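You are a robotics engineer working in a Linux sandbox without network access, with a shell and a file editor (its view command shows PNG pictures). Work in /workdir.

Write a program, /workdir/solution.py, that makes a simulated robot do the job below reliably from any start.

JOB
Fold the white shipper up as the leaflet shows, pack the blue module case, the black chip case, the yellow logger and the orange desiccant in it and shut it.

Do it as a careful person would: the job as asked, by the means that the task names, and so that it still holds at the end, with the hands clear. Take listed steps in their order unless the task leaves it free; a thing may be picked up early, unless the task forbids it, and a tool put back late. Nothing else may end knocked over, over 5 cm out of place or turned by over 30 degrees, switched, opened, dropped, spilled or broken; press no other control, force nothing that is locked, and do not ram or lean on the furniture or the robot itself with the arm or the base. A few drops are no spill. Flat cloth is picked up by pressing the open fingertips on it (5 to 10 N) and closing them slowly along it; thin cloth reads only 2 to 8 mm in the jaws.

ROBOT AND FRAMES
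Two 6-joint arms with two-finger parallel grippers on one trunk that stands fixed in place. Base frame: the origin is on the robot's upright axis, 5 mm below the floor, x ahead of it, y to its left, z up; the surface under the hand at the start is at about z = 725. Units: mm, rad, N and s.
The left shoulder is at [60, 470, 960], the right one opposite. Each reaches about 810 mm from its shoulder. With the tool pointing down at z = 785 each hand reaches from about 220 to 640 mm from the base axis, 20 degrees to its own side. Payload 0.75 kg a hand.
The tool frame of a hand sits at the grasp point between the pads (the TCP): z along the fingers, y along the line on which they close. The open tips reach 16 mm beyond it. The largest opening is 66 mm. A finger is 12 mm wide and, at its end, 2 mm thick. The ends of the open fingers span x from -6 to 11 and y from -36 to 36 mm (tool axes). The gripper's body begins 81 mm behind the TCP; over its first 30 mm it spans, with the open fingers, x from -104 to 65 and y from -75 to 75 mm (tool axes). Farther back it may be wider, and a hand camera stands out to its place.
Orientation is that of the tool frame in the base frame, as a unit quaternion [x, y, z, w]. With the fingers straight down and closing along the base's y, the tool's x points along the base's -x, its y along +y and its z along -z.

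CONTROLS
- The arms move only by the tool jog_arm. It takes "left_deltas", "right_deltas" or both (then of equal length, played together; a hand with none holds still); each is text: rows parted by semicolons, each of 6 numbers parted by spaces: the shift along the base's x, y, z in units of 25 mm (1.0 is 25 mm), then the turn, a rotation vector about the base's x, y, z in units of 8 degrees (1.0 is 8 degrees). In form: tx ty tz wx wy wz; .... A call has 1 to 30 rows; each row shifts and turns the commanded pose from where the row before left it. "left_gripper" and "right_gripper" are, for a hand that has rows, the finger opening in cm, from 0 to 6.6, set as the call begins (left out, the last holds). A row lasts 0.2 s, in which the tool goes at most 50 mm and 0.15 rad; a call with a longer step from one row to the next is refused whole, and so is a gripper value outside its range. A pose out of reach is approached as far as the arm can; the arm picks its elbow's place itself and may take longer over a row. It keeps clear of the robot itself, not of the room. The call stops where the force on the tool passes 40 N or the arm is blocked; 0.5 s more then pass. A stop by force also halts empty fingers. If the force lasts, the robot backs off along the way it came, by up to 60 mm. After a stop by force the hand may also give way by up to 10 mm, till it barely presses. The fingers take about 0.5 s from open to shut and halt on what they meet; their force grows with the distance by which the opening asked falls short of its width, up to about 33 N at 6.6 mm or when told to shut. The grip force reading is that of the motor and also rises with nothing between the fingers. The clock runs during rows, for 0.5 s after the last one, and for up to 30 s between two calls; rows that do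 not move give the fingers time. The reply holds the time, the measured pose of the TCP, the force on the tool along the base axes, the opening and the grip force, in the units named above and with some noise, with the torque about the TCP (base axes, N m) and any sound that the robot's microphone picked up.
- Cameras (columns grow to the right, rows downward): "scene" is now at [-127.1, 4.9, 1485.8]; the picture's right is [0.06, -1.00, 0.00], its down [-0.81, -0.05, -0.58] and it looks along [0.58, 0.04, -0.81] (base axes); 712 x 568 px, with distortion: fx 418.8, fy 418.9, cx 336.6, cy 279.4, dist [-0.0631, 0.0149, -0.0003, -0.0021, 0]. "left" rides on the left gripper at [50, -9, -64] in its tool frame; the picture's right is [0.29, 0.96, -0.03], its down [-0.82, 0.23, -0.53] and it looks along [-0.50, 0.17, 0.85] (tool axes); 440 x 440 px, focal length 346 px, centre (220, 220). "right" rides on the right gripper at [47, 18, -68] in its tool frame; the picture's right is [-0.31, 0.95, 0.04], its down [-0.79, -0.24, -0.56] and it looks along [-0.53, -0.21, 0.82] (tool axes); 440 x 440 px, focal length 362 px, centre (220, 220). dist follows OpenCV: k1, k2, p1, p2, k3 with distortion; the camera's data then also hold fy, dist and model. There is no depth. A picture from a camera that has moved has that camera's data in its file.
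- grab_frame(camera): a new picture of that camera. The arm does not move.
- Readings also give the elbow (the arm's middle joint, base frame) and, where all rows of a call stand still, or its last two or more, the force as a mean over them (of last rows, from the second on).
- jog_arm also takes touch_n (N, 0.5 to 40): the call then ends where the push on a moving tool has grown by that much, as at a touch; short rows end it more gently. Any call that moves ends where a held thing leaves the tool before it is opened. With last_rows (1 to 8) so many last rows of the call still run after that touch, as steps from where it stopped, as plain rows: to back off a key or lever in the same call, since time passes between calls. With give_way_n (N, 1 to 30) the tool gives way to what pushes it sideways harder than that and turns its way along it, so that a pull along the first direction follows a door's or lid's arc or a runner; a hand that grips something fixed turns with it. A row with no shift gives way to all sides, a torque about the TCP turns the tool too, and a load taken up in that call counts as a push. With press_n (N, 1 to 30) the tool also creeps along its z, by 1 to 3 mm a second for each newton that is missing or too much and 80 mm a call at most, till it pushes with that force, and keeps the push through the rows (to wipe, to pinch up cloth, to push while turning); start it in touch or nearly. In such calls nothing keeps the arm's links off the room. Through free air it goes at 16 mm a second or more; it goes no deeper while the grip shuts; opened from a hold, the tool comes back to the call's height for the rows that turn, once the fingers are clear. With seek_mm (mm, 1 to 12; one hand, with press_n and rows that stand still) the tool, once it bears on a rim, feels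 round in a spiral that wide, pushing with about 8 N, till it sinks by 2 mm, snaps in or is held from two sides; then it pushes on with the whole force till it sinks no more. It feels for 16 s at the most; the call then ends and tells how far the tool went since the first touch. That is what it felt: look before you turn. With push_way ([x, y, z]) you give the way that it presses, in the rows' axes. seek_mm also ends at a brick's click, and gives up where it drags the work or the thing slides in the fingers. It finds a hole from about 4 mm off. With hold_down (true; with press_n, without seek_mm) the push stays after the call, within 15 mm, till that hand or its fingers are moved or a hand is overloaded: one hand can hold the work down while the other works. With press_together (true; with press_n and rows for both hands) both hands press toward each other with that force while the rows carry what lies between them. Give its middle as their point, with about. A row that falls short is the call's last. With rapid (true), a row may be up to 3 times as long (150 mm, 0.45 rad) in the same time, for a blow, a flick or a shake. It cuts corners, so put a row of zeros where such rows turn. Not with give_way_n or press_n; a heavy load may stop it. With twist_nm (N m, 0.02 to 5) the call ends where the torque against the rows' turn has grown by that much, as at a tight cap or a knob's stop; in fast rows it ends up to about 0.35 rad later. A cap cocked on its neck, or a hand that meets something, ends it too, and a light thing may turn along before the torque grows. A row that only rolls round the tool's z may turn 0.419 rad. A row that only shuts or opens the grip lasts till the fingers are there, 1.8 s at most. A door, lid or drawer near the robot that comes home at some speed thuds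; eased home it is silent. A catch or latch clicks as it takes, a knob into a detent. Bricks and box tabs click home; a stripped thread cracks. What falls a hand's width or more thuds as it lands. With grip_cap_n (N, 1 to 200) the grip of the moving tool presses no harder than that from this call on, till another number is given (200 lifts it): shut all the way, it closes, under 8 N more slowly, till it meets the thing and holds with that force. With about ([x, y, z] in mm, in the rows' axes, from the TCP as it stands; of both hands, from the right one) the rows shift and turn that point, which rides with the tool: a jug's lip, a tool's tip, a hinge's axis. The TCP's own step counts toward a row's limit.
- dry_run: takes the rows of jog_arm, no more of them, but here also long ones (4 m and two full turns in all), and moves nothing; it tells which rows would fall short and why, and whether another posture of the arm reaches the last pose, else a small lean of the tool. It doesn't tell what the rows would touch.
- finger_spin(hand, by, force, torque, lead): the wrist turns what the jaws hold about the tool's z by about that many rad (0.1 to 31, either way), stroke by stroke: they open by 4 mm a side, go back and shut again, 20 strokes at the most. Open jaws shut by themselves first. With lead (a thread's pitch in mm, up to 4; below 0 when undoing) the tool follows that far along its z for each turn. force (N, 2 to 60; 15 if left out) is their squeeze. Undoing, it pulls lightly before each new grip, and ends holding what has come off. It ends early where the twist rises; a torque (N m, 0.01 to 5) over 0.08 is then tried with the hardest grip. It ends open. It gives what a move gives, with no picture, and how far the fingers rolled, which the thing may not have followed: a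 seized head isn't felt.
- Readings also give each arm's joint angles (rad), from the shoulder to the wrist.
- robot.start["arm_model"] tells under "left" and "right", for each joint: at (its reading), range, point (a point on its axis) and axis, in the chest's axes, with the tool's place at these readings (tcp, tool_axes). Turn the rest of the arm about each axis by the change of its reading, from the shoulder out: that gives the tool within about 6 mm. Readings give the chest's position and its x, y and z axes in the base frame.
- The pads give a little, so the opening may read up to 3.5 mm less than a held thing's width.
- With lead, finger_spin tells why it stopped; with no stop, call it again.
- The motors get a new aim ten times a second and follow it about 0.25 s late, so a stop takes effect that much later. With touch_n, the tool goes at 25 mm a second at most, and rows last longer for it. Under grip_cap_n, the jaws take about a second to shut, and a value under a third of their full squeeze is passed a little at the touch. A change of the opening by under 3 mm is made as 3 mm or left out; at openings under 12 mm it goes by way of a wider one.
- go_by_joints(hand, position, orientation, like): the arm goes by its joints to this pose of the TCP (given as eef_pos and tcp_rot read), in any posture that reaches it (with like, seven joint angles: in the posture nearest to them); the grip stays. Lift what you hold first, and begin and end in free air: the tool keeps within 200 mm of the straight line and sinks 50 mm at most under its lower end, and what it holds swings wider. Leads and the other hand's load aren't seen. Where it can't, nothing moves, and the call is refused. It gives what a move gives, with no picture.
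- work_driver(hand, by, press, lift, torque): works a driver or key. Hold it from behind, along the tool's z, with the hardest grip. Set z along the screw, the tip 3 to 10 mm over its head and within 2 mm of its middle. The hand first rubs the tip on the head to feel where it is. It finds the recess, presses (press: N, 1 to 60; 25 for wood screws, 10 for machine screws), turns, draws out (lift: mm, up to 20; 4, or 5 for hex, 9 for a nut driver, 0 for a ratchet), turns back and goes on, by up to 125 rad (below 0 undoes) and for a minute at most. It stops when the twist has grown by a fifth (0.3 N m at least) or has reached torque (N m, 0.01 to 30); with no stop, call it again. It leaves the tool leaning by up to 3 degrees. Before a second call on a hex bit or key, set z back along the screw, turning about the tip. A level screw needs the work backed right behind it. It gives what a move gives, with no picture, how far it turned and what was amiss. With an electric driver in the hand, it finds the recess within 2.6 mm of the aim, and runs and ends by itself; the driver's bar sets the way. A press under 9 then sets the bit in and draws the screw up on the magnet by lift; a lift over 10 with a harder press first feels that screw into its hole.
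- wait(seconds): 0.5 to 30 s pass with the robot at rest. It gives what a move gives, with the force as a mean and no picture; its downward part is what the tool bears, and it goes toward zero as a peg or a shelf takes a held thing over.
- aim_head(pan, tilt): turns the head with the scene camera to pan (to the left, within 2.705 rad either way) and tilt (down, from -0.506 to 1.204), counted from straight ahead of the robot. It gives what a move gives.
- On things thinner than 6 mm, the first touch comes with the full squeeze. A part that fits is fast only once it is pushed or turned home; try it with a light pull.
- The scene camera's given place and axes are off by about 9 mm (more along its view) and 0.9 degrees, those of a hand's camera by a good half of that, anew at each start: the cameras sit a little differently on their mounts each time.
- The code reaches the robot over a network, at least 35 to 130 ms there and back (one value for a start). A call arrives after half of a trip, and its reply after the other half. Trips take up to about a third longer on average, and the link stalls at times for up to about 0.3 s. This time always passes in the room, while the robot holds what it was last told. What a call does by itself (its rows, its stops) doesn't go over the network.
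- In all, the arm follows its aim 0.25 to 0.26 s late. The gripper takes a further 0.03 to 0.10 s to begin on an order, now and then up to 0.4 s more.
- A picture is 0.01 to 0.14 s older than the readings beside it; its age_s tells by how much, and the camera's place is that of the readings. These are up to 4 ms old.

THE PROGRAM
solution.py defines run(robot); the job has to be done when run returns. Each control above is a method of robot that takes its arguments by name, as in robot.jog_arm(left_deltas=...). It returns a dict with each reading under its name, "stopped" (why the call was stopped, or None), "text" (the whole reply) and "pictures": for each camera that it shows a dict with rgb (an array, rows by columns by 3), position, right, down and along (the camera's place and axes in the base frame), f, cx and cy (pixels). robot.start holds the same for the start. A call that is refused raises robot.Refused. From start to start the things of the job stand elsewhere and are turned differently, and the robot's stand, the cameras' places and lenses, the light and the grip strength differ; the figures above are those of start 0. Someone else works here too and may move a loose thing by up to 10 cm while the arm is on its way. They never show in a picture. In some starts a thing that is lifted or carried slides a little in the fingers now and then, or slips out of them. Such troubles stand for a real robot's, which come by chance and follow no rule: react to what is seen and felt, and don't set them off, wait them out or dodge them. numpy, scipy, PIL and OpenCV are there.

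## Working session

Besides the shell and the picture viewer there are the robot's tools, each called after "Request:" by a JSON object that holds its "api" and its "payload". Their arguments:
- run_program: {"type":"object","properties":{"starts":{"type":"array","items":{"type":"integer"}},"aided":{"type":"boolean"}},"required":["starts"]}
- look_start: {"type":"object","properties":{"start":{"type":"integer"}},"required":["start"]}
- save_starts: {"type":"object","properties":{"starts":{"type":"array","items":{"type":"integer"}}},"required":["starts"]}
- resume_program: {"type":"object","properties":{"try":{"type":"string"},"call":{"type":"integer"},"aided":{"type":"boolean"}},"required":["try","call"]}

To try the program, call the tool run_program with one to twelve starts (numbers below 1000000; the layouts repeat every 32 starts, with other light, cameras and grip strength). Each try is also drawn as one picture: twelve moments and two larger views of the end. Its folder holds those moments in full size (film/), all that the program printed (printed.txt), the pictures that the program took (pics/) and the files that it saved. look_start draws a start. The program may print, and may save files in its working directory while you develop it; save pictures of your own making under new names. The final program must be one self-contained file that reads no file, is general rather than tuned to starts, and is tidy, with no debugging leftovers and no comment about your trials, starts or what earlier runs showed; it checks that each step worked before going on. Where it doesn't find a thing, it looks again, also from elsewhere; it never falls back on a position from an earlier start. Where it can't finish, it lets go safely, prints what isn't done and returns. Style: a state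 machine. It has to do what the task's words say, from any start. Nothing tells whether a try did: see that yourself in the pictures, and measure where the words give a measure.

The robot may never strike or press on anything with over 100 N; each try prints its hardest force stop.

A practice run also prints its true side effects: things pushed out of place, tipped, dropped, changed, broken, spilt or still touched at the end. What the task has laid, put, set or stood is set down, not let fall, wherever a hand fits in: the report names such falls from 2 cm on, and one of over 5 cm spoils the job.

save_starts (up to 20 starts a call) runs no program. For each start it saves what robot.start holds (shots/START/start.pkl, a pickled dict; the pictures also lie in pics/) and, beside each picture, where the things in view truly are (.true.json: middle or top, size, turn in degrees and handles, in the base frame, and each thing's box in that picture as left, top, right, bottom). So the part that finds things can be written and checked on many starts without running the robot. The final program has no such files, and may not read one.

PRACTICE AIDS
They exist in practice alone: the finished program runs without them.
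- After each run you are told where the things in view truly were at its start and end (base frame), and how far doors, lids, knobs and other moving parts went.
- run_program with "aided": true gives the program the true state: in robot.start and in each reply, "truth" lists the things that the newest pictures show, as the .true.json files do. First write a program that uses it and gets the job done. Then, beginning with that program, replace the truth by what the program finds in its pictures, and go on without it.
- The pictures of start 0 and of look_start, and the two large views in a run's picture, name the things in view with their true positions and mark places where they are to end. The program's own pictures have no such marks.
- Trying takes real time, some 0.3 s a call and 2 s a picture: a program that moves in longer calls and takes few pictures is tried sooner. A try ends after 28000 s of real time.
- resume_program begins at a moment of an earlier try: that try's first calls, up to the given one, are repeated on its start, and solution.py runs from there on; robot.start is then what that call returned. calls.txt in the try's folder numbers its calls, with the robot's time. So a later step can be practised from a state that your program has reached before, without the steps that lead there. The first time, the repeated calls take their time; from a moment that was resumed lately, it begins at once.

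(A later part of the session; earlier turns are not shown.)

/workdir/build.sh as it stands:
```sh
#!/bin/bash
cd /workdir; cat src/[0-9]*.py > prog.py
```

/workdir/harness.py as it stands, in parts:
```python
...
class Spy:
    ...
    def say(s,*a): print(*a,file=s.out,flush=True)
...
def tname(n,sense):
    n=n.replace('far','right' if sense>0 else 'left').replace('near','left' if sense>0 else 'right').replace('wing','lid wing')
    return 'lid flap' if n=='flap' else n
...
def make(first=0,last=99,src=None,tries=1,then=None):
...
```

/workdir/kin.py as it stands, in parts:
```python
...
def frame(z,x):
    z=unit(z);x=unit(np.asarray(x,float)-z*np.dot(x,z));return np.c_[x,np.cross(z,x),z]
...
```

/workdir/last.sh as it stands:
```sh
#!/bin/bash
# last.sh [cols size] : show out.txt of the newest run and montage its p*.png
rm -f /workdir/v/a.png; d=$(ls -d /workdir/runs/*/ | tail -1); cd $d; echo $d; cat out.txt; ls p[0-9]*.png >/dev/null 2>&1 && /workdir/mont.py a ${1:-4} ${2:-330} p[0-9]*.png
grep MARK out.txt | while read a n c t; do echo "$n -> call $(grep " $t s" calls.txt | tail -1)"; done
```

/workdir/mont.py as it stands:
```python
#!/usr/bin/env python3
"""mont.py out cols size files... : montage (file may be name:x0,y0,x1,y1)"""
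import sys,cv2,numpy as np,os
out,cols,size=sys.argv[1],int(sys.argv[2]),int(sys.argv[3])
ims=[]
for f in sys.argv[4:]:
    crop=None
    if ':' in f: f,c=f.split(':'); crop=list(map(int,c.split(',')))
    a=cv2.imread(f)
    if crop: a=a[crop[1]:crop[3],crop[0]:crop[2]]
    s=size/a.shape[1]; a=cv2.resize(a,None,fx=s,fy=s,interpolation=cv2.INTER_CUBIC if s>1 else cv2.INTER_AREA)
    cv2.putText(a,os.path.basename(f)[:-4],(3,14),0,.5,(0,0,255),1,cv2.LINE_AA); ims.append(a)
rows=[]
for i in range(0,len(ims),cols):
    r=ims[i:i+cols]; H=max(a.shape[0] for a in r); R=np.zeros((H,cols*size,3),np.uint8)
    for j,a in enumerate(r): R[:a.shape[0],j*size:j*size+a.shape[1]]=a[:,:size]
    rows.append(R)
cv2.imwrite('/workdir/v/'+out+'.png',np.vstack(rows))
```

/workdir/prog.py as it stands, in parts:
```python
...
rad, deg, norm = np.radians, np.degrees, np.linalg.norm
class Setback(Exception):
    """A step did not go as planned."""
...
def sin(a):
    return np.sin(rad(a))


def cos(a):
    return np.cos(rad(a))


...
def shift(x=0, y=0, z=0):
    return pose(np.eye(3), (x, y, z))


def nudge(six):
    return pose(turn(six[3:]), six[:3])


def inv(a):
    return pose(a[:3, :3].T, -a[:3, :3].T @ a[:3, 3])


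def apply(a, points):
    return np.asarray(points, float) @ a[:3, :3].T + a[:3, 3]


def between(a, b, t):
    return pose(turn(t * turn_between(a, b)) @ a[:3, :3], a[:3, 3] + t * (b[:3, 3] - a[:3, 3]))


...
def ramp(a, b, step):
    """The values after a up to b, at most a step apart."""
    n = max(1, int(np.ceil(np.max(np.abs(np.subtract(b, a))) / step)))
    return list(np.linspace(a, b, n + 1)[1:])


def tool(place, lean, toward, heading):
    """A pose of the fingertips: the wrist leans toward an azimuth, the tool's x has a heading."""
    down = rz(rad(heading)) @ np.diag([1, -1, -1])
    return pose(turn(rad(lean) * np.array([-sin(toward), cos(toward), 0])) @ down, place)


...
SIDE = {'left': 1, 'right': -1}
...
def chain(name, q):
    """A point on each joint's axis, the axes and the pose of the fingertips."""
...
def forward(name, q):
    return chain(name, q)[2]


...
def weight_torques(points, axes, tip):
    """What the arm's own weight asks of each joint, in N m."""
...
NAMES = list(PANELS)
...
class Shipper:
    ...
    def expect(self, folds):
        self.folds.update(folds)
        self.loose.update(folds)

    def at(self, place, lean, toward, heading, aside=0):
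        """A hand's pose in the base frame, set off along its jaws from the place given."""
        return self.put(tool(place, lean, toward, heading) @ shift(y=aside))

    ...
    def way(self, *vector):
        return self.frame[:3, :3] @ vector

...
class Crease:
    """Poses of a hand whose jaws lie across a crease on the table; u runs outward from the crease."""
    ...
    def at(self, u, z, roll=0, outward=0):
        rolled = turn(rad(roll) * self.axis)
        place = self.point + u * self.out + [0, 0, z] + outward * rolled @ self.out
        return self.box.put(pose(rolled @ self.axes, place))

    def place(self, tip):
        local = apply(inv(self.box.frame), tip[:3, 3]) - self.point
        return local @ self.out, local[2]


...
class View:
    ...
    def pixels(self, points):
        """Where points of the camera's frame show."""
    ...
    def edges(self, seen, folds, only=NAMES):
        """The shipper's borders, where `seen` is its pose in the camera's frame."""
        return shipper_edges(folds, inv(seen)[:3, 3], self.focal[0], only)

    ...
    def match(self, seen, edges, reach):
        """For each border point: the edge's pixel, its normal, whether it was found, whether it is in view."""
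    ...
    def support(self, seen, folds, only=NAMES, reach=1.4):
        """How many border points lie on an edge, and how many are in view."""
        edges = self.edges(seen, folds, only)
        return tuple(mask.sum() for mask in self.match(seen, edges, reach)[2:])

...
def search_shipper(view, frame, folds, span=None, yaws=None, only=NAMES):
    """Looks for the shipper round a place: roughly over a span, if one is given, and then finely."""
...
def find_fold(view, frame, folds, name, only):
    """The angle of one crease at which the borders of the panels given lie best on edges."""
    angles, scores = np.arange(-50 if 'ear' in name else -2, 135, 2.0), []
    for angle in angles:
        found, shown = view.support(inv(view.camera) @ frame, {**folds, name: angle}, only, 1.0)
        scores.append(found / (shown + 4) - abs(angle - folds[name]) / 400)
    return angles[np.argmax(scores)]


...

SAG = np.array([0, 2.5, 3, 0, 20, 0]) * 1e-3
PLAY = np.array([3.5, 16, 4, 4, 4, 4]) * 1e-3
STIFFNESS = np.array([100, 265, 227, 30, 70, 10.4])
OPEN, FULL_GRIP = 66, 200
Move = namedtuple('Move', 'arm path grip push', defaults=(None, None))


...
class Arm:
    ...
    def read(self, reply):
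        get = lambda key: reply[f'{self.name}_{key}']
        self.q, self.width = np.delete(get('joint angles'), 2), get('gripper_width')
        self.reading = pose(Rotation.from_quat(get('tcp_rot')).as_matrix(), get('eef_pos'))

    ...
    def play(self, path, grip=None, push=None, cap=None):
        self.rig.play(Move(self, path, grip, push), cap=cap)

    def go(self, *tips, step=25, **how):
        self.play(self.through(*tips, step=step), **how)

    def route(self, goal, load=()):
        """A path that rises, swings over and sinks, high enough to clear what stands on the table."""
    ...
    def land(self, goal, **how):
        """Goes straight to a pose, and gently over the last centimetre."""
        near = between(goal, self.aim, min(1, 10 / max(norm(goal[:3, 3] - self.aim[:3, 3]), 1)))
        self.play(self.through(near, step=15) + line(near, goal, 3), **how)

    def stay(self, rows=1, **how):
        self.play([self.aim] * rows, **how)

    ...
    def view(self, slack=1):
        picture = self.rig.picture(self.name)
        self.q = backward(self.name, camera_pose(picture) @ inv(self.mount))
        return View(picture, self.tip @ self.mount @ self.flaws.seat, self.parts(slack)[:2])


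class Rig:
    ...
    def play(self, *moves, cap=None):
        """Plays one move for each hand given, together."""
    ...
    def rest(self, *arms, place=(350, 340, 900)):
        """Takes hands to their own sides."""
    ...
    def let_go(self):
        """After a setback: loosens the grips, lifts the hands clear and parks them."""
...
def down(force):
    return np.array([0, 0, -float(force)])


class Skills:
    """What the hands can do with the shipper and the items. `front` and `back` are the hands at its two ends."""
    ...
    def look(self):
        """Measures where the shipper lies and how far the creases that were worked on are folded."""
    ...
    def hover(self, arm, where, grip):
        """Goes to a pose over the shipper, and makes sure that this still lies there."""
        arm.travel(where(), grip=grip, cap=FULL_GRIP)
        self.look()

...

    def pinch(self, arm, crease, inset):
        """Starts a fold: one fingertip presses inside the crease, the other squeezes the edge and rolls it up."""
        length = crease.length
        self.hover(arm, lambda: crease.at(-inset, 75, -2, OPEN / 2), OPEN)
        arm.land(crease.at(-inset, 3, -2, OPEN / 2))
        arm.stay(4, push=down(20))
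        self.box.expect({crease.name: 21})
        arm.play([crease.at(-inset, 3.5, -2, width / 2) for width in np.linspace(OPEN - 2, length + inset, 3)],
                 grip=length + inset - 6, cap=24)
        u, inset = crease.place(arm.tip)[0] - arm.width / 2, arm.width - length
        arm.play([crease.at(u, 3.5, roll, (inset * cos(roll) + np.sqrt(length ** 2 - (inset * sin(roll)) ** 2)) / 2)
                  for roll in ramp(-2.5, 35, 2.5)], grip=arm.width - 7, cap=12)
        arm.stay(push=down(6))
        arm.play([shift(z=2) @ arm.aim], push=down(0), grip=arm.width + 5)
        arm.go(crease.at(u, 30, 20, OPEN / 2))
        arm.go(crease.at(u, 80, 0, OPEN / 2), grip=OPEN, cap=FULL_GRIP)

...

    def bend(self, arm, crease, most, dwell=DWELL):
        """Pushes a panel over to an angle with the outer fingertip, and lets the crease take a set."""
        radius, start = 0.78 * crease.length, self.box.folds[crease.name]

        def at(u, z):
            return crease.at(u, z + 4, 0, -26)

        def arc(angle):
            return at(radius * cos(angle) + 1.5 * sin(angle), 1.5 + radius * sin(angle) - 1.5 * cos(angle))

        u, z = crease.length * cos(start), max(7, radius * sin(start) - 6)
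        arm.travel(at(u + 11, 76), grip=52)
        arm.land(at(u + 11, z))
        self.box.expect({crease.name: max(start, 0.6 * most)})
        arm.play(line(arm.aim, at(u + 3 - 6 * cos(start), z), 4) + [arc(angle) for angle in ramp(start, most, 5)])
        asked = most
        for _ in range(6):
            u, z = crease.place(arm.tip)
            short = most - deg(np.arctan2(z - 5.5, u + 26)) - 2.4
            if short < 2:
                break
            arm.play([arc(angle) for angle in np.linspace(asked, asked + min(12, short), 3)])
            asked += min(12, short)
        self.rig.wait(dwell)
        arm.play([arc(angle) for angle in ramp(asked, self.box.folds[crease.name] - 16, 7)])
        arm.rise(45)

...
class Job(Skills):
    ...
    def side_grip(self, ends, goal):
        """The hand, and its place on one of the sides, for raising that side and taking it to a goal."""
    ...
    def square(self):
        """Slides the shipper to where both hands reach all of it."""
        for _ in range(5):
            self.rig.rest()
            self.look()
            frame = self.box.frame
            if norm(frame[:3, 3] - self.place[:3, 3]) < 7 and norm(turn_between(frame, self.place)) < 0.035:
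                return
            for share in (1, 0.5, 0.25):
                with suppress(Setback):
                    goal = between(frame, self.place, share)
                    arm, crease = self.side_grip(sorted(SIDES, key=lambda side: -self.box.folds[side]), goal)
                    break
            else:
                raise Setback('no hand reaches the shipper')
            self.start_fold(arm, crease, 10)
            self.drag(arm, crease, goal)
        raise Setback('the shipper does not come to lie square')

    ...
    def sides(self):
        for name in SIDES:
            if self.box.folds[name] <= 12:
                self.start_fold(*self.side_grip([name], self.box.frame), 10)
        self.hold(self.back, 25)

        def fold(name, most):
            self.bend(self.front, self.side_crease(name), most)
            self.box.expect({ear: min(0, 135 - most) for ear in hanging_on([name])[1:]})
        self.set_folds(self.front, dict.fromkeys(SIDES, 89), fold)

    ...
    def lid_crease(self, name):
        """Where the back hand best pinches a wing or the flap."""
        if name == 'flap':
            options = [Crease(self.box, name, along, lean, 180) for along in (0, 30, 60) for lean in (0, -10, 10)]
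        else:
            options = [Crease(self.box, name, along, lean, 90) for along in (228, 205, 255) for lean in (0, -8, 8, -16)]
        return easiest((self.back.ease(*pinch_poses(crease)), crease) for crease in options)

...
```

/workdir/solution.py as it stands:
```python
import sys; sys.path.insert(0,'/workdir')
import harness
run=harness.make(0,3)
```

```bash
cd /workdir && cat > lp.py <<'E'
#!/usr/bin/env python3
"""lp.py runs : per pinch: lowest corner heights of both tips (inner, outer) and widths"""
import sys,pickle,glob
sys.path.insert(0,'/workdir')
from prog import *
np.set_printoptions(precision=1,suppress=True,linewidth=190)
for d in sorted(glob.glob('/workdir/runs/'+sys.argv[1]+'*')):
  L=pickle.load(open(d+'/log.pkl','rb'));print(d[-12:],end='');last=-9
  for e in L:
    ws=[x[0] for x in e['where']]
    if 'pinch' not in ws or 'hover' in ws or e['push'][2]>-7: continue
    f=e['flaws'];T=inv(e['B'])@f.root@forward(e['h'],e['q']+f.joints)
    tips=[min((apply(T,[x,s*(e['w']/2+y),0]) for x in(-1,9) for y in (0,1)),key=lambda p:p[2]) for s in(1,-1)];tips.sort(key=lambda p:norm(p[:2]-[0,p[1] if abs(p[0])>75 else 50]))
    k=int(abs(tips[1][0])<90)
    if e['n']>last+2: print('\n',e['n'],e['h'][0],'B',e['B'][:2,3],'q5 %.2f'%e['q'][4],'lean %.0f'%deg(np.arcsin(T[2,0])),end='')
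    last=e['n'];print(' | u %.1f z %.1f %.1f w %.1f'%(abs(tips[0][k]),tips[0][2],tips[1][2],e['w']),end='')
  print()
E
chmod +x lp.py; ./lp.py 062
```

```text
/062_start10
 66 l B [477.6  17.9] q5 0.65 lean -10 | u 92.4 z 3.5 0.9 w 65.5 | u 94.6 z 3.0 0.7 w 56.3 | u 95.4 z 3.0 31.6 w 51.9
 105 l B [421.5  58.3] q5 1.23 lean -10 | u 92.3 z 2.6 1.0 w 65.3 | u 93.5 z 2.3 1.0 w 54.8 | u 92.5 z 3.5 30.2 w 46.6
 117 l B [418.6  59.5] q5 1.21 lean -10 | u 94.3 z 2.9 0.8 w 65.3 | u 97.8 z 2.9 1.8 w 51.7 | u 96.9 z 3.7 28.4 w 43.0
 129 l B [416.6  59.8] q5 1.15 lean -10 | u 88.6 z 2.8 0.9 w 65.7 | u 90.0 z 3.2 1.6 w 58.4 | u 90.4 z 3.5 32.1 w 50.0
s/062_start7
 67 r B [443.5 -57. ] q5 0.54 lean -10 | u 90.1 z 2.6 -0.0 w 65.7 | u 92.9 z 2.8 0.5 w 58.2 | u 91.9 z 3.2 33.7 w 54.3
 97 r B [424.9 -63.3] q5 1.02 lean -30 | u 95.1 z 3.4 1.2 w 65.9 | u 96.9 z 2.7 1.4 w 55.4 | u 99.2 z 3.1 31.3 w 48.2
 109 r B [426.1 -63.2] q5 1.05 lean -30 | u 96.4 z 2.1 -0.1 w 65.9 | u 99.4 z 2.6 1.6 w 51.9 | u 102.1 z 3.2 30.5 w 46.6
```

```bash
cd /workdir && cat > ex.py <<'E'
from harness import *
def snap(j,spy,arm,*names):
    v=arm.view();cv2.imwrite(f'p{spy.n:03d}h.png',v.rgb[::-1,::-1,::-1]);pickle.dump((v,j.box),open(f'hand{spy.n:03d}.pkl','wb'))
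    t=spy.now.get('');spy.say('   snap',spy.n,'w',arm.width,t and t['centre'][:2],[spy.now.get(tname(n,j.box.sense),{}).get('now') for n in names])
def a(j,spy):
    arm,crease=j.side_grip(['far side'],j.box.frame);inset=10;length=crease.length;S=lambda:snap(j,spy,arm,'far side')
    j.hover(arm, lambda: crease.at(-inset, 75, -2, OPEN / 2), OPEN);S()
    arm.land(crease.at(-inset, 3, -2, OPEN / 2))
    arm.stay(4, push=down(20));S()
    arm.play([crease.at(-inset, 3.5, -2, width / 2) for width in np.linspace(OPEN - 2, length + inset, 3)],grip=length + inset - 6, cap=24);S()
    arm.stay(2,grip=length+inset-12,cap=16);S()
    arm.stay(2,grip=length+inset-18,cap=16);S()
E
cat > sol.sh <<'E'
#!/bin/bash
# sol.sh "first,last,src,tries,ex.fn" : write the dev solution.py
cd /workdir; ./build.sh; printf "import sys; sys.path.insert(0,'/workdir')\nimport harness,ex\nrun=harness.make($1)\n" > solution.py
E
./sol.sh "3,2,'062_start10',1,ex.a"
```

```text
(no output)
```

Request:
{"api": "resume_program", "payload": {"try": "062_start10", "call": 101, "aided": true}}

```text
start 10: the program ran to its end; ended at 228 s after 12 calls; force stops 0; side effects: shipper left side is still touched; picture: runs/063_start10/film.png
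truly, at the start (base frame, mm): white shipper middle [477.0, 22.0, 716.0], turned 179.0 degrees; blue module case middle [531.0, 472.0, 723.0], turned 70.0 degrees; white shipper inside top [477.0, 20.0, 717.0], turned 179.0 degrees; black chip case middle [321.0, -405.0, 723.0], turned -74.0 degrees; yellow logger middle [259.0, -496.0, 723.0], turned -22.0 degrees; orange desiccant middle [506.0, 309.0, 724.0], turned 175.0 degrees; white shipper right front ear middle [353.0, 136.0, 716.0], turned to -0.0 degrees (shut 90.0, open 0.0); white shipper wall top middle [479.0, 161.0, 716.0], turned to -0.0 degrees (shut 90.0, open 0.0); white shipper front wall middle [479.0, 133.0, 716.0], turned to -0.0 degrees (shut 90.0, open 0.0); white shipper inner wall middle [480.0, 188.0, 716.0], turned to -0.0 degrees (shut 90.0, open 0.0); white shipper right side middle [351.0, 24.0, 716.0], turned to 0.0 degrees (shut 90.0, open 0.0); white shipper right lid wing middle [357.0, -197.0, 716.0], turned to 0.0 degrees (shut 90.0, open 0.0); white shipper lid middle [473.0, -196.0, 716.0], turned to 0.0 degrees (shut 90.0, open 0.0); white shipper right back ear middle [349.0, -87.0, 716.0], turned to 0.0 degrees (shut 90.0, open 0.0); white shipper left front ear middle [605.0, 132.0, 716.0], turned to -0.0 degrees (shut 90.0, open 0.0); white shipper lid flap middle [471.0, -297.0, 716.0], turned to 0.0 degrees (shut 90.0, open 0.0)
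truly, at the end (base frame, mm): white shipper middle [415.0, 62.0, 716.0], turned -179.0 degrees; blue module case middle [531.0, 472.0, 723.0], turned 70.0 degrees; white shipper inside top [415.0, 60.0, 717.0], turned -179.0 degrees; black chip case middle [321.0, -405.0, 723.0], turned -74.0 degrees; yellow logger middle [259.0, -496.0, 723.0], turned -22.0 degrees; orange desiccant middle [506.0, 309.0, 724.0], turned 175.0 degrees; white shipper left side middle [541.0, 64.0, 716.0], turned to 0.5 degrees (shut 90.0, open 0.0); white shipper left front ear middle [539.0, 176.0, 716.0], turned to 0.5 degrees (shut 90.0, open 0.0); white shipper front wall middle [413.0, 173.0, 716.0], turned to 0.3 degrees (shut 90.0, open 0.0); white shipper wall top middle [412.0, 201.0, 716.0], turned to -0.0 degrees (shut 90.0, open 0.0); white shipper left back ear middle [543.0, -47.0, 716.0], turned to 0.2 degrees (shut 90.0, open 0.0); white shipper inner wall middle [412.0, 228.0, 716.0], turned to -0.0 degrees (shut 90.0, open 0.0); white shipper back wall middle [417.0, -50.0, 716.0], turned to -0.0 degrees (shut 90.0, open 0.0); white shipper lid flap middle [421.0, -257.0, 716.0], turned to 0.0 degrees (shut 90.0, open 0.0); white shipper right side middle [297.0, 59.0, 734.0], turned to 47.8 degrees (shut 90.0, open 0.0); white shipper right front ear middle [295.0, 172.0, 734.0], turned to -0.0 degrees (shut 90.0, open 0.0)
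truly, parts that move: white shipper right front ear turns from 90 (shut) to 0 (open) degrees: -0 at the start, -0 to -0 on the way, -0 at the end; white shipper wall top turns from 90 (shut) to 0 (open) degrees: -0 at the start, -0 to -0 on the way, -0 at the end; white shipper front wall turns from 90 (shut) to 0 (open) degrees: -0 at the start, -0 to 0.6 on the way, 0.3 at the end; white shipper inner wall turns from 90 (shut) to 0 (open) degrees: -0 at the start, -0 to -0 on the way, -0 at the end; white shipper right side turns from 90 (shut) to 0 (open) degrees: 0 at the start, 0 to 89 on the way, 47.8 at the end; white shipper right lid wing turns from 90 (shut) to 0 (open) degrees: 0 at the start, 0 to 0 on the way, 0 at the end; white shipper lid turns from 90 (shut) to 0 (open) degrees: 0 at the start, 0 to 0.1 on the way, 0 at the end; white shipper right back ear turns from 90 (shut) to 0 (open) degrees: 0 at the start, 0 to 0 on the way, 0 at the end
```

```bash
cd /workdir && ./last.sh 3 400
```

```text
/workdir/runs/063_start10/
3 END call 101 clock 0
   snap 104 w 65.7 [420.0, 62.0] [0.9]
   snap 107 w 65.5 [421.0, 61.0] [0.9]
   snap 109 w 54.4 [419.0, 62.0] [1.2]
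   snap 111 w 50.4 [418.0, 61.0] [1.1]
   snap 113 w 45.4 [415.0, 62.0] [0.5]
```

View /workdir/v/a.png

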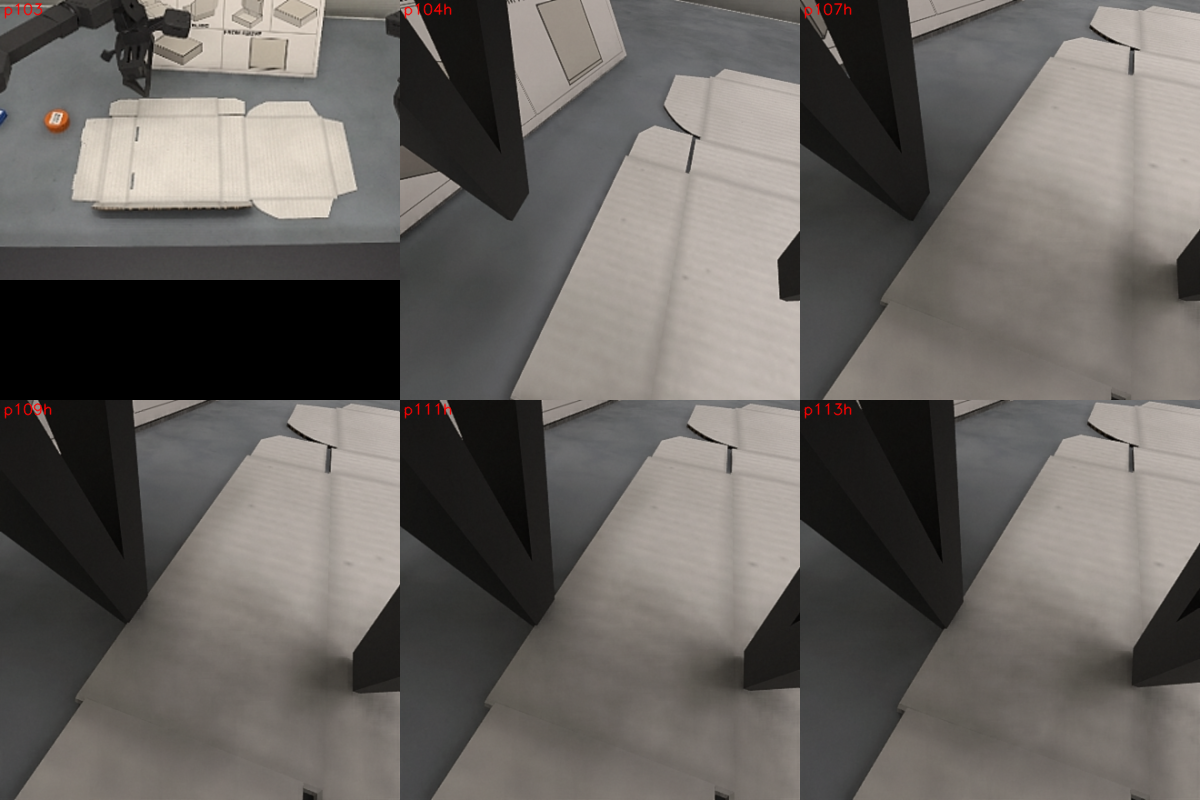

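```bash
cd /workdir; cat > lf.py <<'E'
import sys,pickle,glob
from prog import *
np.set_printoptions(precision=1,suppress=True,linewidth=190)
for d in sorted(glob.glob('/workdir/runs/'+sys.argv[1]+'*')):
  L=pickle.load(open(d+'/log.pkl','rb'))
  for h in SIDE:
    E=[e for k,e in enumerate(L) if e['h']==h and not e['push'].any() and e['rows']<30 and [x[0] for x in e['where'] if x[0] not in('call','play','go')][-1] in('travel','rest')]
    Y=np.array([e['asked']-e['q'] for e in E])*1e3;D=np.array([e['drift'] for e in E]);G=np.array([weight_torques(*chain(h,e['q'])) for e in E])
    print(d[-8:],h,len(E),'now rms',np.sqrt((np.array([e['q']-e['target'] for e in E])**2).mean(0))*1e3,'tip',np.sqrt(np.mean([(forward(h,e['q'])-forward(h,e['target']))[:3,3]**2 for e in E],0)))
    out=[]
    for k in range(6):
        A=np.c_[D[:,k],-G[:,k]] if k else D[:,:1];c=np.linalg.lstsq(A,Y[:,k],rcond=None)[0];out.append(f"{c} {np.std(Y[:,k]-A@c):.1f}")
    print('    ',*out)
E
export OMP_NUM_THREADS=1 OPENBLAS_NUM_THREADS=1; python3 lf.py 062
```

```text
_start10 left 29 now rms [3.  6.7 6.3 3.  5.2 3.7] tip [2.1 1.3 3.2]
     [1.6] 2.2 [10.9  2. ] 3.8 [7.8 2.7] 4.9 [ 2.7 10.6] 2.6 [2.1 1.1] 3.7 [ 3.5 30.7] 3.5
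_start10 right 16 now rms [2.3 6.8 4.8 5.7 4.7 4.2] tip [1.8 1.5 3.2]
     [2.3] 1.8 [10.2  1.9] 3.4 [7.2 2.5] 3.2 [ 2.8 22.8] 3.7 [3.9 1.5] 2.2 [ 2.6 15.4] 3.9
2_start7 left 17 now rms [2.6 7.  4.8 4.4 4.4 3.5] tip [1.6 1.5 3. ]
     [2.6] 1.7 [10.2  2. ] 3.7 [7.7 2.7] 3.2 [ 1.4 18.1] 3.0 [2.8 4.5] 3.3 [2.8 0.9] 3.4
2_start7 right 31 now rms [2.5 5.3 9.5 6.3 4.6 6.3] tip [2.6 1.2 2.9]
     [2.9] 2.3 [12.   2.6] 3.2 [6.1 0.7] 5.0 [ 3.6 12.5] 5.6 [ 2.9 15.1] 4.0 [ 5.3 48.8] 5.6
```

```bash
cd /workdir && cat > lk.py <<'E'
#!/usr/bin/env python3
"""lk.py run call [name] : overlay of true-fold edges on a look; score curve of one fold"""
import sys,pickle,glob
sys.path.insert(0,'/workdir')
from prog import *
np.set_printoptions(precision=2,suppress=True,linewidth=190)
d=sorted(glob.glob('/workdir/runs/'+sys.argv[1]+'*'))[-1]
v,box,T,t,bias=pickle.load(open(f'{d}/look{int(sys.argv[2]):03d}.pkl','rb'))
folds={**box.folds,**T};frame=search_shipper(v,box.frame,folds);seen=inv(v.camera)@frame
e=v.edges(seen,folds);found,normal,good,shown=v.match(seen,e,1.4);u=v.pixels(apply(seen,[0,40,20])).astype(int);o=u-[125,85];K=5
im=cv2.resize(v.rgb[o[1]:o[1]+165,o[0]:o[0]+250,::-1],None,fx=K,fy=K,interpolation=cv2.INTER_CUBIC)
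for p,g,s,st in zip(v.pixels(apply(seen,e.place)),good,shown,e.step):
    if s: cv2.circle(im,tuple(((p-o+.5)*K).astype(int)),1,((0,255,0) if st else (255,128,0)) if g else (0,0,255),-1)
cv2.imwrite('/workdir/v/a.png',im)
print('loose',{n:(round(box.folds[n]),T.get(n)) for n in box.loose})
for name in sys.argv[3:]:
    print(name,*[f'{a}:%d/%d'%v.support(seen,{**folds,name:a},[name],1.0) for a in range(0,130,5)])
E
chmod +x lk.py; export OMP_NUM_THREADS=1 OPENBLAS_NUM_THREADS=1; ./lk.py 062_start7 145 'near side'
```

```text
loose {'far back ear': (-13, -1.3), 'near back ear': (-13, -25.5), 'near front ear': (-13, -25.5), 'near side': (89, 90.3), 'far front ear': (-13, -1.2), 'far side': (89, 81.8)}
near side 0:0/32 5:0/32 10:0/32 15:0/32 20:0/32 25:0/33 30:0/32 35:0/32 40:0/33 45:0/33 50:0/33 55:0/34 60:25/44 65:15/34 70:13/65 75:14/64 80:16/64 85:16/64 90:52/64 95:21/64 100:24/64 105:25/64 110:29/64 115:31/64 120:32/64 125:32/64
```

View /workdir/v/a.png

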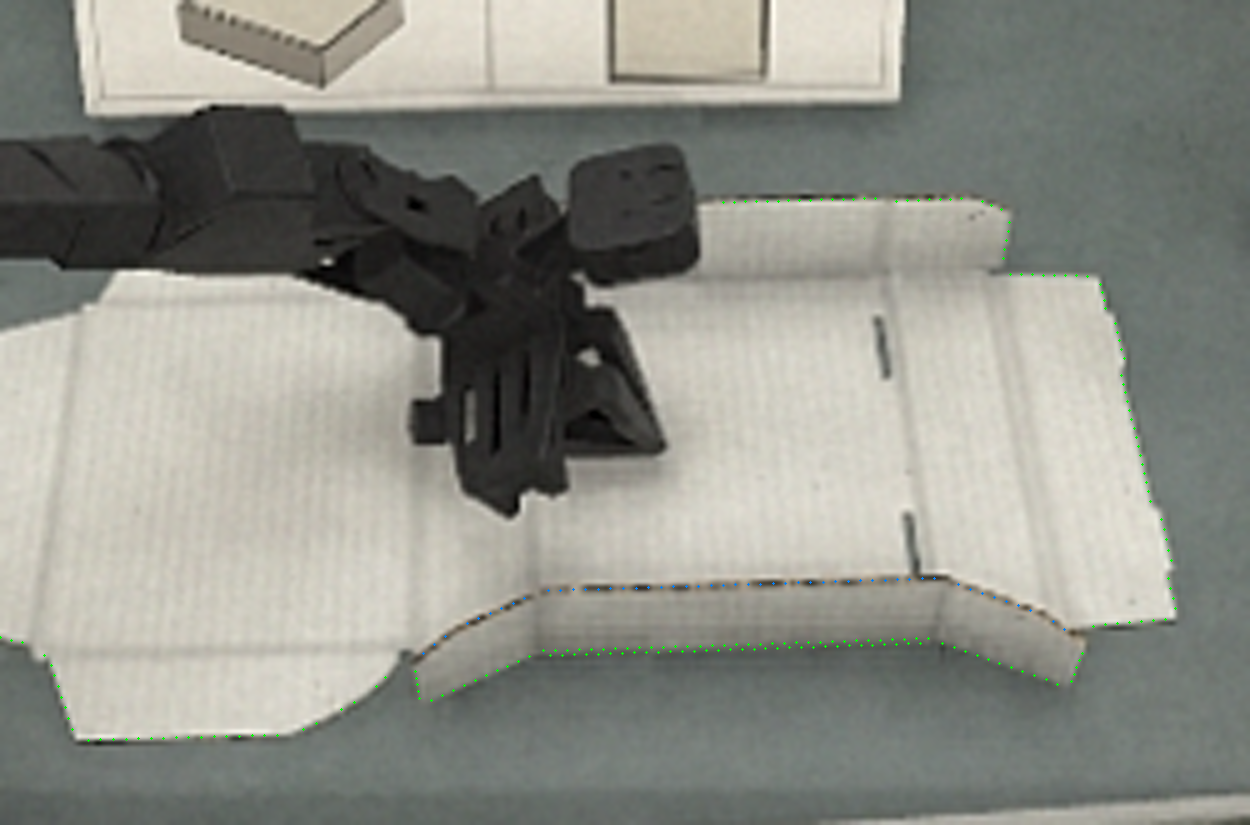

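```bash
cd /workdir && cat > ed.py <<'E'
def sub(f,*pairs):
    p='/workdir/src/'+[x for x in __import__('os').listdir('/workdir/src') if x.startswith(str(f))][0] if isinstance(f,int) else f
    s=open(p).read()
    for a,b in zip(pairs[::2],pairs[1::2]):
        if isinstance(a,tuple):
            assert s.count(a[0])==1,(s.count(a[0]),a[0]);i=s.index(a[0]);k=s.index(a[1],i+1) if a[1] else len(s);s=s[:i]+b+s[k:]
        else:
            assert s.count(a)==1,(s.count(a),a);s=s.replace(a,b)
    open(p,'w').write(s)
E
python3 - <<'E'
from ed import sub
sub(3,('    angles, scores = np.arange(-50','\n\n\n'),'''    angles = np.arange(-70 if 'ear' in name else -2, 135, 2.0)
    found, shown = np.transpose([view.support(inv(view.camera) @ frame, {**folds, name: angle}, only, 1.0)
                                 for angle in angles])
    return angles[np.argmax((found - 0.35 * shown) / (shown.max() + 4) - np.abs(angles - folds[name]) / 600)]''')
sub(4,('SAG = np.array','OPEN, FULL'),'''STIFFNESS = np.array([100, 265, 227, 30, 70, 10.4])
PLAY = np.array([3, 13, 8, 3.5, 3.5, 3.5]) * 1e-3
SAG = 0.55 / STIFFNESS
''')
sub(6,('    def pinch(self','    def bend'),'''    def pinch(self, arm, crease, inset, tilt):
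        """Starts a fold: one fingertip presses inside the crease, the other squeezes the edge and rolls it up."""
        length, inward = crease.length, -self.box.way(*crease.out)
        self.hover(arm, lambda: crease.at(-inset, 75, tilt, OPEN / 2), OPEN)
        arm.land(crease.at(-inset, 3, tilt, OPEN / 2))
        arm.stay(4, push=down(20))
        self.box.expect({crease.name: 21})
        u = crease.place(arm.tip)[0] - arm.width / 2
        arm.play([crease.at(u, 3, tilt, width / 2) for width in np.linspace(OPEN - 2, length - u - 2, 3)],
                 grip=length - u - 4.5, cap=24, push=down(20) + 4 * inward)
        u, inset = crease.place(arm.tip)[0] - arm.width / 2, arm.width - length
        arm.play([crease.at(u, 3, roll, (inset * cos(roll) + np.sqrt(length ** 2 - (inset * sin(roll)) ** 2)) / 2)
                  for roll in [tilt] * 2 + ramp(tilt, 35, 2.5)], grip=arm.width - 7, cap=7.5)
        arm.stay(push=down(6))
        arm.play([shift(z=2) @ arm.aim], push=down(0), grip=arm.width + 5, cap=12)
        arm.go(crease.at(u, 30, 20, OPEN / 2))
        arm.go(crease.at(u, 80, 0, OPEN / 2), grip=OPEN, cap=FULL_GRIP)

    def start_fold(self, arm, crease, inset):
        """Pinches a panel until its edge stands clear of the table."""
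        for more, tilt in ((0, -2), (-3, -3.2), (2, -1)):
            if self.box.folds[crease.name] <= 12:
                self.pinch(arm, crease, inset + more, tilt)
                self.rig.rest(arm)
                self.look()
        if self.box.folds[crease.name] <= 12:
            raise Setback(f'the {crease.name} does not come up')

''')
sub(7,'self.start_fold(arm, crease, 10)','self.start_fold(arm, crease, 11)','self.box.frame), 10)','self.box.frame), 11)')
sub('ex.py',('def a(',None),'''def wander(j,spy):
    R=np.random.default_rng(1);j.rig.rest()
    for c in [(350,300),(330,130),(470,130),(540,200),(520,400),(300,450)]:
        ms=[]
        for arm in j.rig.arms.values():
            s=SIDE[arm.name];arm.home=max((tool([c[0],c[1]*s,850],R.uniform(0,35),R.uniform(0,360),s*R.uniform(60,180)) for _ in range(30)),key=arm.ease);ms.append(Move(arm,arm.route(arm.home)))
        j.rig.play(*ms)
        for k in range(7):
            ms=[]
            for arm in j.rig.arms.values():
                g=max((arm.home@nudge(R.normal(0,1,6)*[14,14,14,.08,.08,.08]) for _ in range(5)),key=arm.ease);ms.append(Move(arm,[between(arm.aim,g,t) for t in np.linspace(0,1,9)[1:]]))
            j.rig.play(*ms);spy.log[-1]['slow']=spy.log[-2]['slow']=1
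    j.rig.rest()
def a(j,spy):
    wander(j,spy)
    for f in (lambda:j.start_fold(*j.side_grip(['far side'],j.box.frame),11),lambda:j.start_fold(j.front,Crease(j.box,'inner wall',0,0,180),13),*[lambda n=n:j.start_fold(j.back,j.lid_crease(n),16) for n in('far wing','near wing','flap')]):
        try: f()
        except Setback as e: spy.say('SETBACK',e);j.rig.let_go()
''')
E
cat > ev.py <<'E'
#!/usr/bin/env python3
"""ev.py globs : re-run look() on saved looks; print those whose folds differ from the truth"""
import sys,pickle,glob,os,types
os.environ['OMP_NUM_THREADS']=os.environ['OPENBLAS_NUM_THREADS']='1'
sys.path.insert(0,'/workdir')
from prog import *
from multiprocessing import Pool
def one(f):
    v,box,T,t,bias=pickle.load(open(f,'rb'));loose=set(box.loose)
    if not loose: return None
    j=Skills.__new__(Skills);j.box=box;j.rig=types.SimpleNamespace(scene=lambda:v);j.items={};j.packed=[]
    try: s='%.2f'%j.look()
    except Setback as e: s=str(e)
    e=norm(box.frame[:2,3]-t['centre'][:2]-bias) if t else 0
    bad=[f"{''.join(w[0] for w in n.split())}={box.folds[n]:.0f}/{T[n]:.0f}" for n in NAMES if n in loose and n in T and abs(box.folds[n]-T[n])>5]
    return f"{f[14:]} {s} e={e:.1f} {' '.join(bad)}" if bad or e>3 or len(s)>4 else ''
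with Pool(os.cpu_count()) as p: R=[r for r in p.map(one,sorted(sum((glob.glob(f'/workdir/runs/{g}*/look*.pkl') for g in sys.argv[1:]),[]))) if r is not None]
print(*filter(None,R),len(R),sep='\n')
E
chmod +x ev.py; ./sol.sh "0,2,None,1,ex.a"; ./ev.py 062; nproc
```

```text
062_start10/look092.pkl 1.00 e=1.0 ns=60/45
062_start10/look101.pkl 1.00 e=1.3 ns=60/48
062_start7/look145.pkl 1.00 e=0.6 fbe=-14/-1
13
2
```

Request:
{"api": "run_program", "payload": {"starts": [7,10,1], "aided": true}}

```text
start 7: the program ran to its end; ended at 442 s after 206 calls; force stops 0; side effects: none; picture: runs/064_start7/film.png
truly, at the start (base frame, mm): white shipper middle [443.0, -56.0, 717.0], turned 11.0 degrees; blue module case middle [545.0, -388.0, 723.0], turned -109.0 degrees; white shipper inside top [443.0, -55.0, 718.0], turned 11.0 degrees; black chip case middle [335.0, 446.0, 724.0], turned 71.0 degrees; yellow logger middle [459.0, -474.0, 724.0], turned 98.0 degrees; orange desiccant middle [458.0, 402.0, 724.0], turned -28.0 degrees; white shipper left front ear middle [340.0, -190.0, 717.0], turned to -0.0 degrees (shut 90.0, open 0.0); white shipper front wall middle [463.0, -166.0, 717.0], turned to -0.0 degrees (shut 90.0, open 0.0); white shipper wall top middle [469.0, -193.0, 717.0], turned to -0.0 degrees (shut 90.0, open 0.0); white shipper inner wall middle [474.0, -220.0, 717.0], turned to -0.0 degrees (shut 90.0, open 0.0); white shipper left side middle [319.0, -80.0, 717.0], turned to 0.0 degrees (shut 90.0, open 0.0); white shipper lid middle [403.0, 157.0, 717.0], turned to 0.0 degrees (shut 90.0, open 0.0); white shipper lid flap middle [384.0, 257.0, 717.0], turned to 0.0 degrees (shut 90.0, open 0.0); white shipper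 left lid wing middle [288.0, 139.0, 717.0], turned to 0.0 degrees (shut 90.0, open 0.0); white shipper back wall middle [422.0, 53.0, 717.0], turned to -0.0 degrees (shut 90.0, open 0.0); white shipper right lid wing middle [516.0, 182.0, 717.0], turned to 0.0 degrees (shut 90.0, open 0.0)
truly, at the end (base frame, mm): white shipper middle [404.0, -66.0, 717.0], turned 1.0 degrees; blue module case middle [545.0, -388.0, 723.0], turned -109.0 degrees; white shipper inside top [404.0, -64.0, 718.0], turned 1.0 degrees; black chip case middle [335.0, 446.0, 724.0], turned 71.0 degrees; yellow logger middle [459.0, -474.0, 724.0], turned 98.0 degrees; orange desiccant middle [458.0, 402.0, 724.0], turned -28.0 degrees; white shipper lid flap middle [399.0, 252.0, 725.0], turned to 22.8 degrees (shut 90.0, open 0.0); white shipper lid middle [401.0, 152.0, 717.0], turned to 0.0 degrees (shut 90.0, open 0.0); white shipper left lid wing middle [285.0, 153.0, 717.0], turned to 0.1 degrees (shut 90.0, open 0.0); white shipper right lid wing middle [515.0, 157.0, 724.0], turned to 22.4 degrees (shut 90.0, open 0.0); white shipper left back ear middle [285.0, 43.0, 735.0], turned to 0.0 degrees (shut 90.0, open 0.0); white shipper back wall middle [402.0, 46.0, 717.0], turned to -0.0 degrees (shut 90.0, open 0.0); white shipper right back ear middle [528.0, 47.0, 717.0], turned to 0.2 degrees (shut 90.0, open 0.0); white shipper inner wall middle [407.0, -231.0, 723.0], turned to 0.9 degrees (shut 90.0, open 0.0); white shipper wall top middle [407.0, -205.0, 717.0], turned to 10.9 degrees (shut 90.0, open 0.0); white shipper left front ear middle [289.0, -180.0, 735.0], turned to -0.0 degrees (shut 90.0, open 0.0)
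truly, parts that move: white shipper left front ear turns from 90 (shut) to 0 (open) degrees: -0 at the start, -0 to -0 on the way, -0 at the end; white shipper front wall turns from 90 (shut) to 0 (open) degrees: -0 at the start, -0.1 to 0.2 on the way, -0 at the end; white shipper wall top turns from 90 (shut) to 0 (open) degrees: -0 at the start, -0 to 31.7 on the way, 10.9 at the end; white shipper inner wall turns from 90 (shut) to 0 (open) degrees: -0 at the start, -0.1 to 15.3 on the way, 0.9 at the end; white shipper left side turns from 90 (shut) to 0 (open) degrees: 0 at the start, 0 to 89.6 on the way, 48.6 at the end; white shipper lid turns from 90 (shut) to 0 (open) degrees: 0 at the start, 0 to 0.1 on the way, 0 at the end; white shipper lid flap turns from 90 (shut) to 0 (open) degrees: 0 at the start, 0 to 50.9 on the way, 22.8 at the end; white shipper left lid wing turns from 90 (shut) to 0 (open) degrees: 0 at the start, 0 to 0.1 on the way, 0.1 at the end

start 10: the program ran to its end; ended at 432 s after 201 calls; force stops 0; side effects: none; picture: runs/064_start10/film.png
truly, at the start (base frame, mm): white shipper middle [477.0, 22.0, 716.0], turned 179.0 degrees; blue module case middle [531.0, 472.0, 723.0], turned 70.0 degrees; white shipper inside top [477.0, 20.0, 717.0], turned 179.0 degrees; black chip case middle [321.0, -405.0, 723.0], turned -74.0 degrees; yellow logger middle [259.0, -496.0, 723.0], turned -22.0 degrees; orange desiccant middle [506.0, 309.0, 724.0], turned 175.0 degrees; white shipper right front ear middle [353.0, 136.0, 716.0], turned to -0.0 degrees (shut 90.0, open 0.0); white shipper wall top middle [479.0, 161.0, 716.0], turned to -0.0 degrees (shut 90.0, open 0.0); white shipper front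 wall middle [479.0, 133.0, 716.0], turned to -0.0 degrees (shut 90.0, open 0.0); white shipper inner wall middle [480.0, 188.0, 716.0], turned to -0.0 degrees (shut 90.0, open 0.0); white shipper right side middle [351.0, 24.0, 716.0], turned to 0.0 degrees (shut 90.0, open 0.0); white shipper right lid wing middle [357.0, -197.0, 716.0], turned to 0.0 degrees (shut 90.0, open 0.0); white shipper lid middle [473.0, -196.0, 716.0], turned to 0.0 degrees (shut 90.0, open 0.0); white shipper right back ear middle [349.0, -87.0, 716.0], turned to 0.0 degrees (shut 90.0, open 0.0); white shipper left front ear middle [605.0, 132.0, 716.0], turned to -0.0 degrees (shut 90.0, open 0.0); white shipper lid flap middle [471.0, -297.0, 716.0], turned to 0.0 degrees (shut 90.0, open 0.0)
truly, at the end (base frame, mm): white shipper middle [408.0, 60.0, 716.0], turned 180.0 degrees; blue module case middle [531.0, 472.0, 723.0], turned 70.0 degrees; white shipper inside top [408.0, 58.0, 717.0], turned 180.0 degrees; black chip case middle [321.0, -405.0, 723.0], turned -74.0 degrees; yellow logger middle [259.0, -496.0, 723.0], turned -22.0 degrees; orange desiccant middle [506.0, 309.0, 724.0], turned 175.0 degrees; white shipper lid flap middle [407.0, -257.0, 724.0], turned to 23.2 degrees (shut 90.0, open 0.0); white shipper inner wall middle [409.0, 226.0, 722.0], turned to 4.8 degrees (shut 90.0, open 0.0); white shipper wall top middle [409.0, 199.0, 716.0], turned to 8.2 degrees (shut 90.0, open 0.0); white shipper right front ear middle [291.0, 173.0, 734.0], turned to 0.0 degrees (shut 90.0, open 0.0); white shipper front wall middle [409.0, 171.0, 716.0], turned to -0.0 degrees (shut 90.0, open 0.0); white shipper right lid wing middle [291.0, -160.0, 716.0], turned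 to 0.2 degrees (shut 90.0, open 0.0); white shipper lid middle [407.0, -157.0, 716.0], turned to 0.0 degrees (shut 90.0, open 0.0); white shipper left lid wing middle [523.0, -161.0, 719.0], turned to 9.0 degrees (shut 90.0, open 0.0); white shipper left front ear middle [535.0, 172.0, 716.0], turned to 0.8 degrees (shut 90.0, open 0.0); white shipper right side middle [290.0, 61.0, 734.0], turned to 48.1 degrees (shut 90.0, open 0.0)
truly, parts that move: white shipper right front ear turns from 90 (shut) to 0 (open) degrees: -0 at the start, -0 to -0 on the way, 0 at the end; white shipper wall top turns from 90 (shut) to 0 (open) degrees: -0 at the start, -0 to 26.6 on the way, 8.2 at the end; white shipper front wall turns from 90 (shut) to 0 (open) degrees: -0 at the start, -0.1 to 0.1 on the way, -0 at the end; white shipper inner wall turns from 90 (shut) to 0 (open) degrees: -0 at the start, -0 to 20.8 on the way, 4.8 at the end; white shipper right side turns from 90 (shut) to 0 (open) degrees: 0 at the start, 0 to 88 on the way, 48.1 at the end; white shipper right lid wing turns from 90 (shut) to 0 (open) degrees: 0 at the start, 0 to 0.2 on the way, 0.2 at the end; white shipper lid turns from 90 (shut) to 0 (open) degrees: 0 at the start, 0 to 0.1 on the way, 0 at the end; white shipper right back ear turns from 90 (shut) to 0 (open) degrees: 0 at the start, 0 to 0 on the way, 0 at the end

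start 1: the program ran to its end; ended at 195 s after 96 calls; force stops 0; side effects: none; picture: runs/064_start1/film.png
truly, at the start (base frame, mm): white shipper middle [417.0, -49.0, 723.0], turned -15.0 degrees; blue module case middle [543.0, 409.0, 729.0], turned 127.0 degrees; white shipper inside top [418.0, -48.0, 724.0], turned -15.0 degrees; black chip case middle [328.0, 369.0, 730.0], turned -92.0 degrees; yellow logger middle [348.0, -454.0, 730.0], turned 32.0 degrees; orange desiccant middle [423.0, -309.0, 730.0], turned 84.0 degrees; white shipper left lid wing middle [361.0, 193.0, 723.0], turned to 0.0 degrees (shut 90.0, open 0.0); white shipper lid middle [472.0, 161.0, 723.0], turned to 0.0 degrees (shut 90.0, open 0.0); white shipper left back ear middle [323.0, 90.0, 723.0], turned to 0.0 degrees (shut 90.0, open 0.0); white shipper back wall middle [445.0, 58.0, 723.0], turned to -0.0 degrees (shut 90.0, open 0.0); white shipper lid flap middle [498.0, 259.0, 723.0], turned to 0.0 degrees (shut 90.0, open 0.0); white shipper left front ear middle [267.0, -126.0, 723.0], turned to -0.0 degrees (shut 90.0, open 0.0); white shipper front wall middle [389.0, -157.0, 723.0], turned to -0.0 degrees (shut 90.0, open 0.0); white shipper left side middle [295.0, -18.0, 723.0], turned to 0.0 degrees (shut 90.0, open 0.0); white shipper wall top middle [382.0, -184.0, 723.0], turned to -0.0 degrees (shut 90.0, open 0.0); white shipper right lid wing middle [585.0, 135.0, 723.0], turned to 0.0 degrees (shut 90.0, open 0.0)
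truly, at the end (base frame, mm): white shipper middle [393.0, -33.0, 723.0], turned -19.0 degrees; blue module case middle [543.0, 409.0, 729.0], turned 127.0 degrees; white shipper inside top [393.0, -32.0, 724.0], turned -19.0 degrees; black chip case middle [328.0, 369.0, 730.0], turned -92.0 degrees; yellow logger middle [348.0, -454.0, 730.0], turned 32.0 degrees; orange desiccant middle [423.0, -309.0, 730.0], turned 84.0 degrees; white shipper left lid wing middle [353.0, 213.0, 723.0], turned to 0.0 degrees (shut 90.0, open 0.0); white shipper inner wall middle [339.0, -191.0, 723.0], turned to 0.0 degrees (shut 90.0, open 0.0); white shipper lid flap middle [495.0, 269.0, 723.0], turned to 0.0 degrees (shut 90.0, open 0.0); white shipper wall top middle [348.0, -165.0, 723.0], turned to -0.0 degrees (shut 90.0, open 0.0); white shipper right front ear middle [475.0, -180.0, 729.0], turned to -0.0 degrees (shut 90.0, open 0.0); white shipper front wall middle [357.0, -139.0, 723.0], turned to 0.0 degrees (shut 90.0, open 0.0); white shipper lid middle [462.0, 172.0, 723.0], turned to 0.0 degrees (shut 90.0, open 0.0); white shipper left back ear middle [309.0, 112.0, 723.0], turned to 0.0 degrees (shut 90.0, open 0.0); white shipper left front ear middle [237.0, -100.0, 723.0], turned to 0.0 degrees (shut 90.0, open 0.0); white shipper back wall middle [428.0, 72.0, 723.0], turned to -0.0 degrees (shut 90.0, open 0.0)
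truly, parts that move: white shipper left lid wing turns from 90 (shut) to 0 (open) degrees: 0 at the start, 0 to 0 on the way, 0 at the end; white shipper lid turns from 90 (shut) to 0 (open) degrees: 0 at the start, 0 to 0 on the way, 0 at the end; white shipper left back ear turns from 90 (shut) to 0 (open) degrees: 0 at the start, 0 to 0 on the way, 0 at the end; white shipper back wall turns from 90 (shut) to 0 (open) degrees: -0 at the start, -0 to -0 on the way, -0 at the end; white shipper lid flap turns from 90 (shut) to 0 (open) degrees: 0 at the start, 0 to 0 on the way, 0 at the end; white shipper left front ear turns from 90 (shut) to 0 (open) degrees: -0 at the start, -0 to -0 on the way, 0 at the end; white shipper front wall turns from 90 (shut) to 0 (open) degrees: -0 at the start, -0 to -0 on the way, 0 at the end; white shipper left side turns from 90 (shut) to 0 (open) degrees: 0 at the start, 0 to 0 on the way, 0 at the end
```

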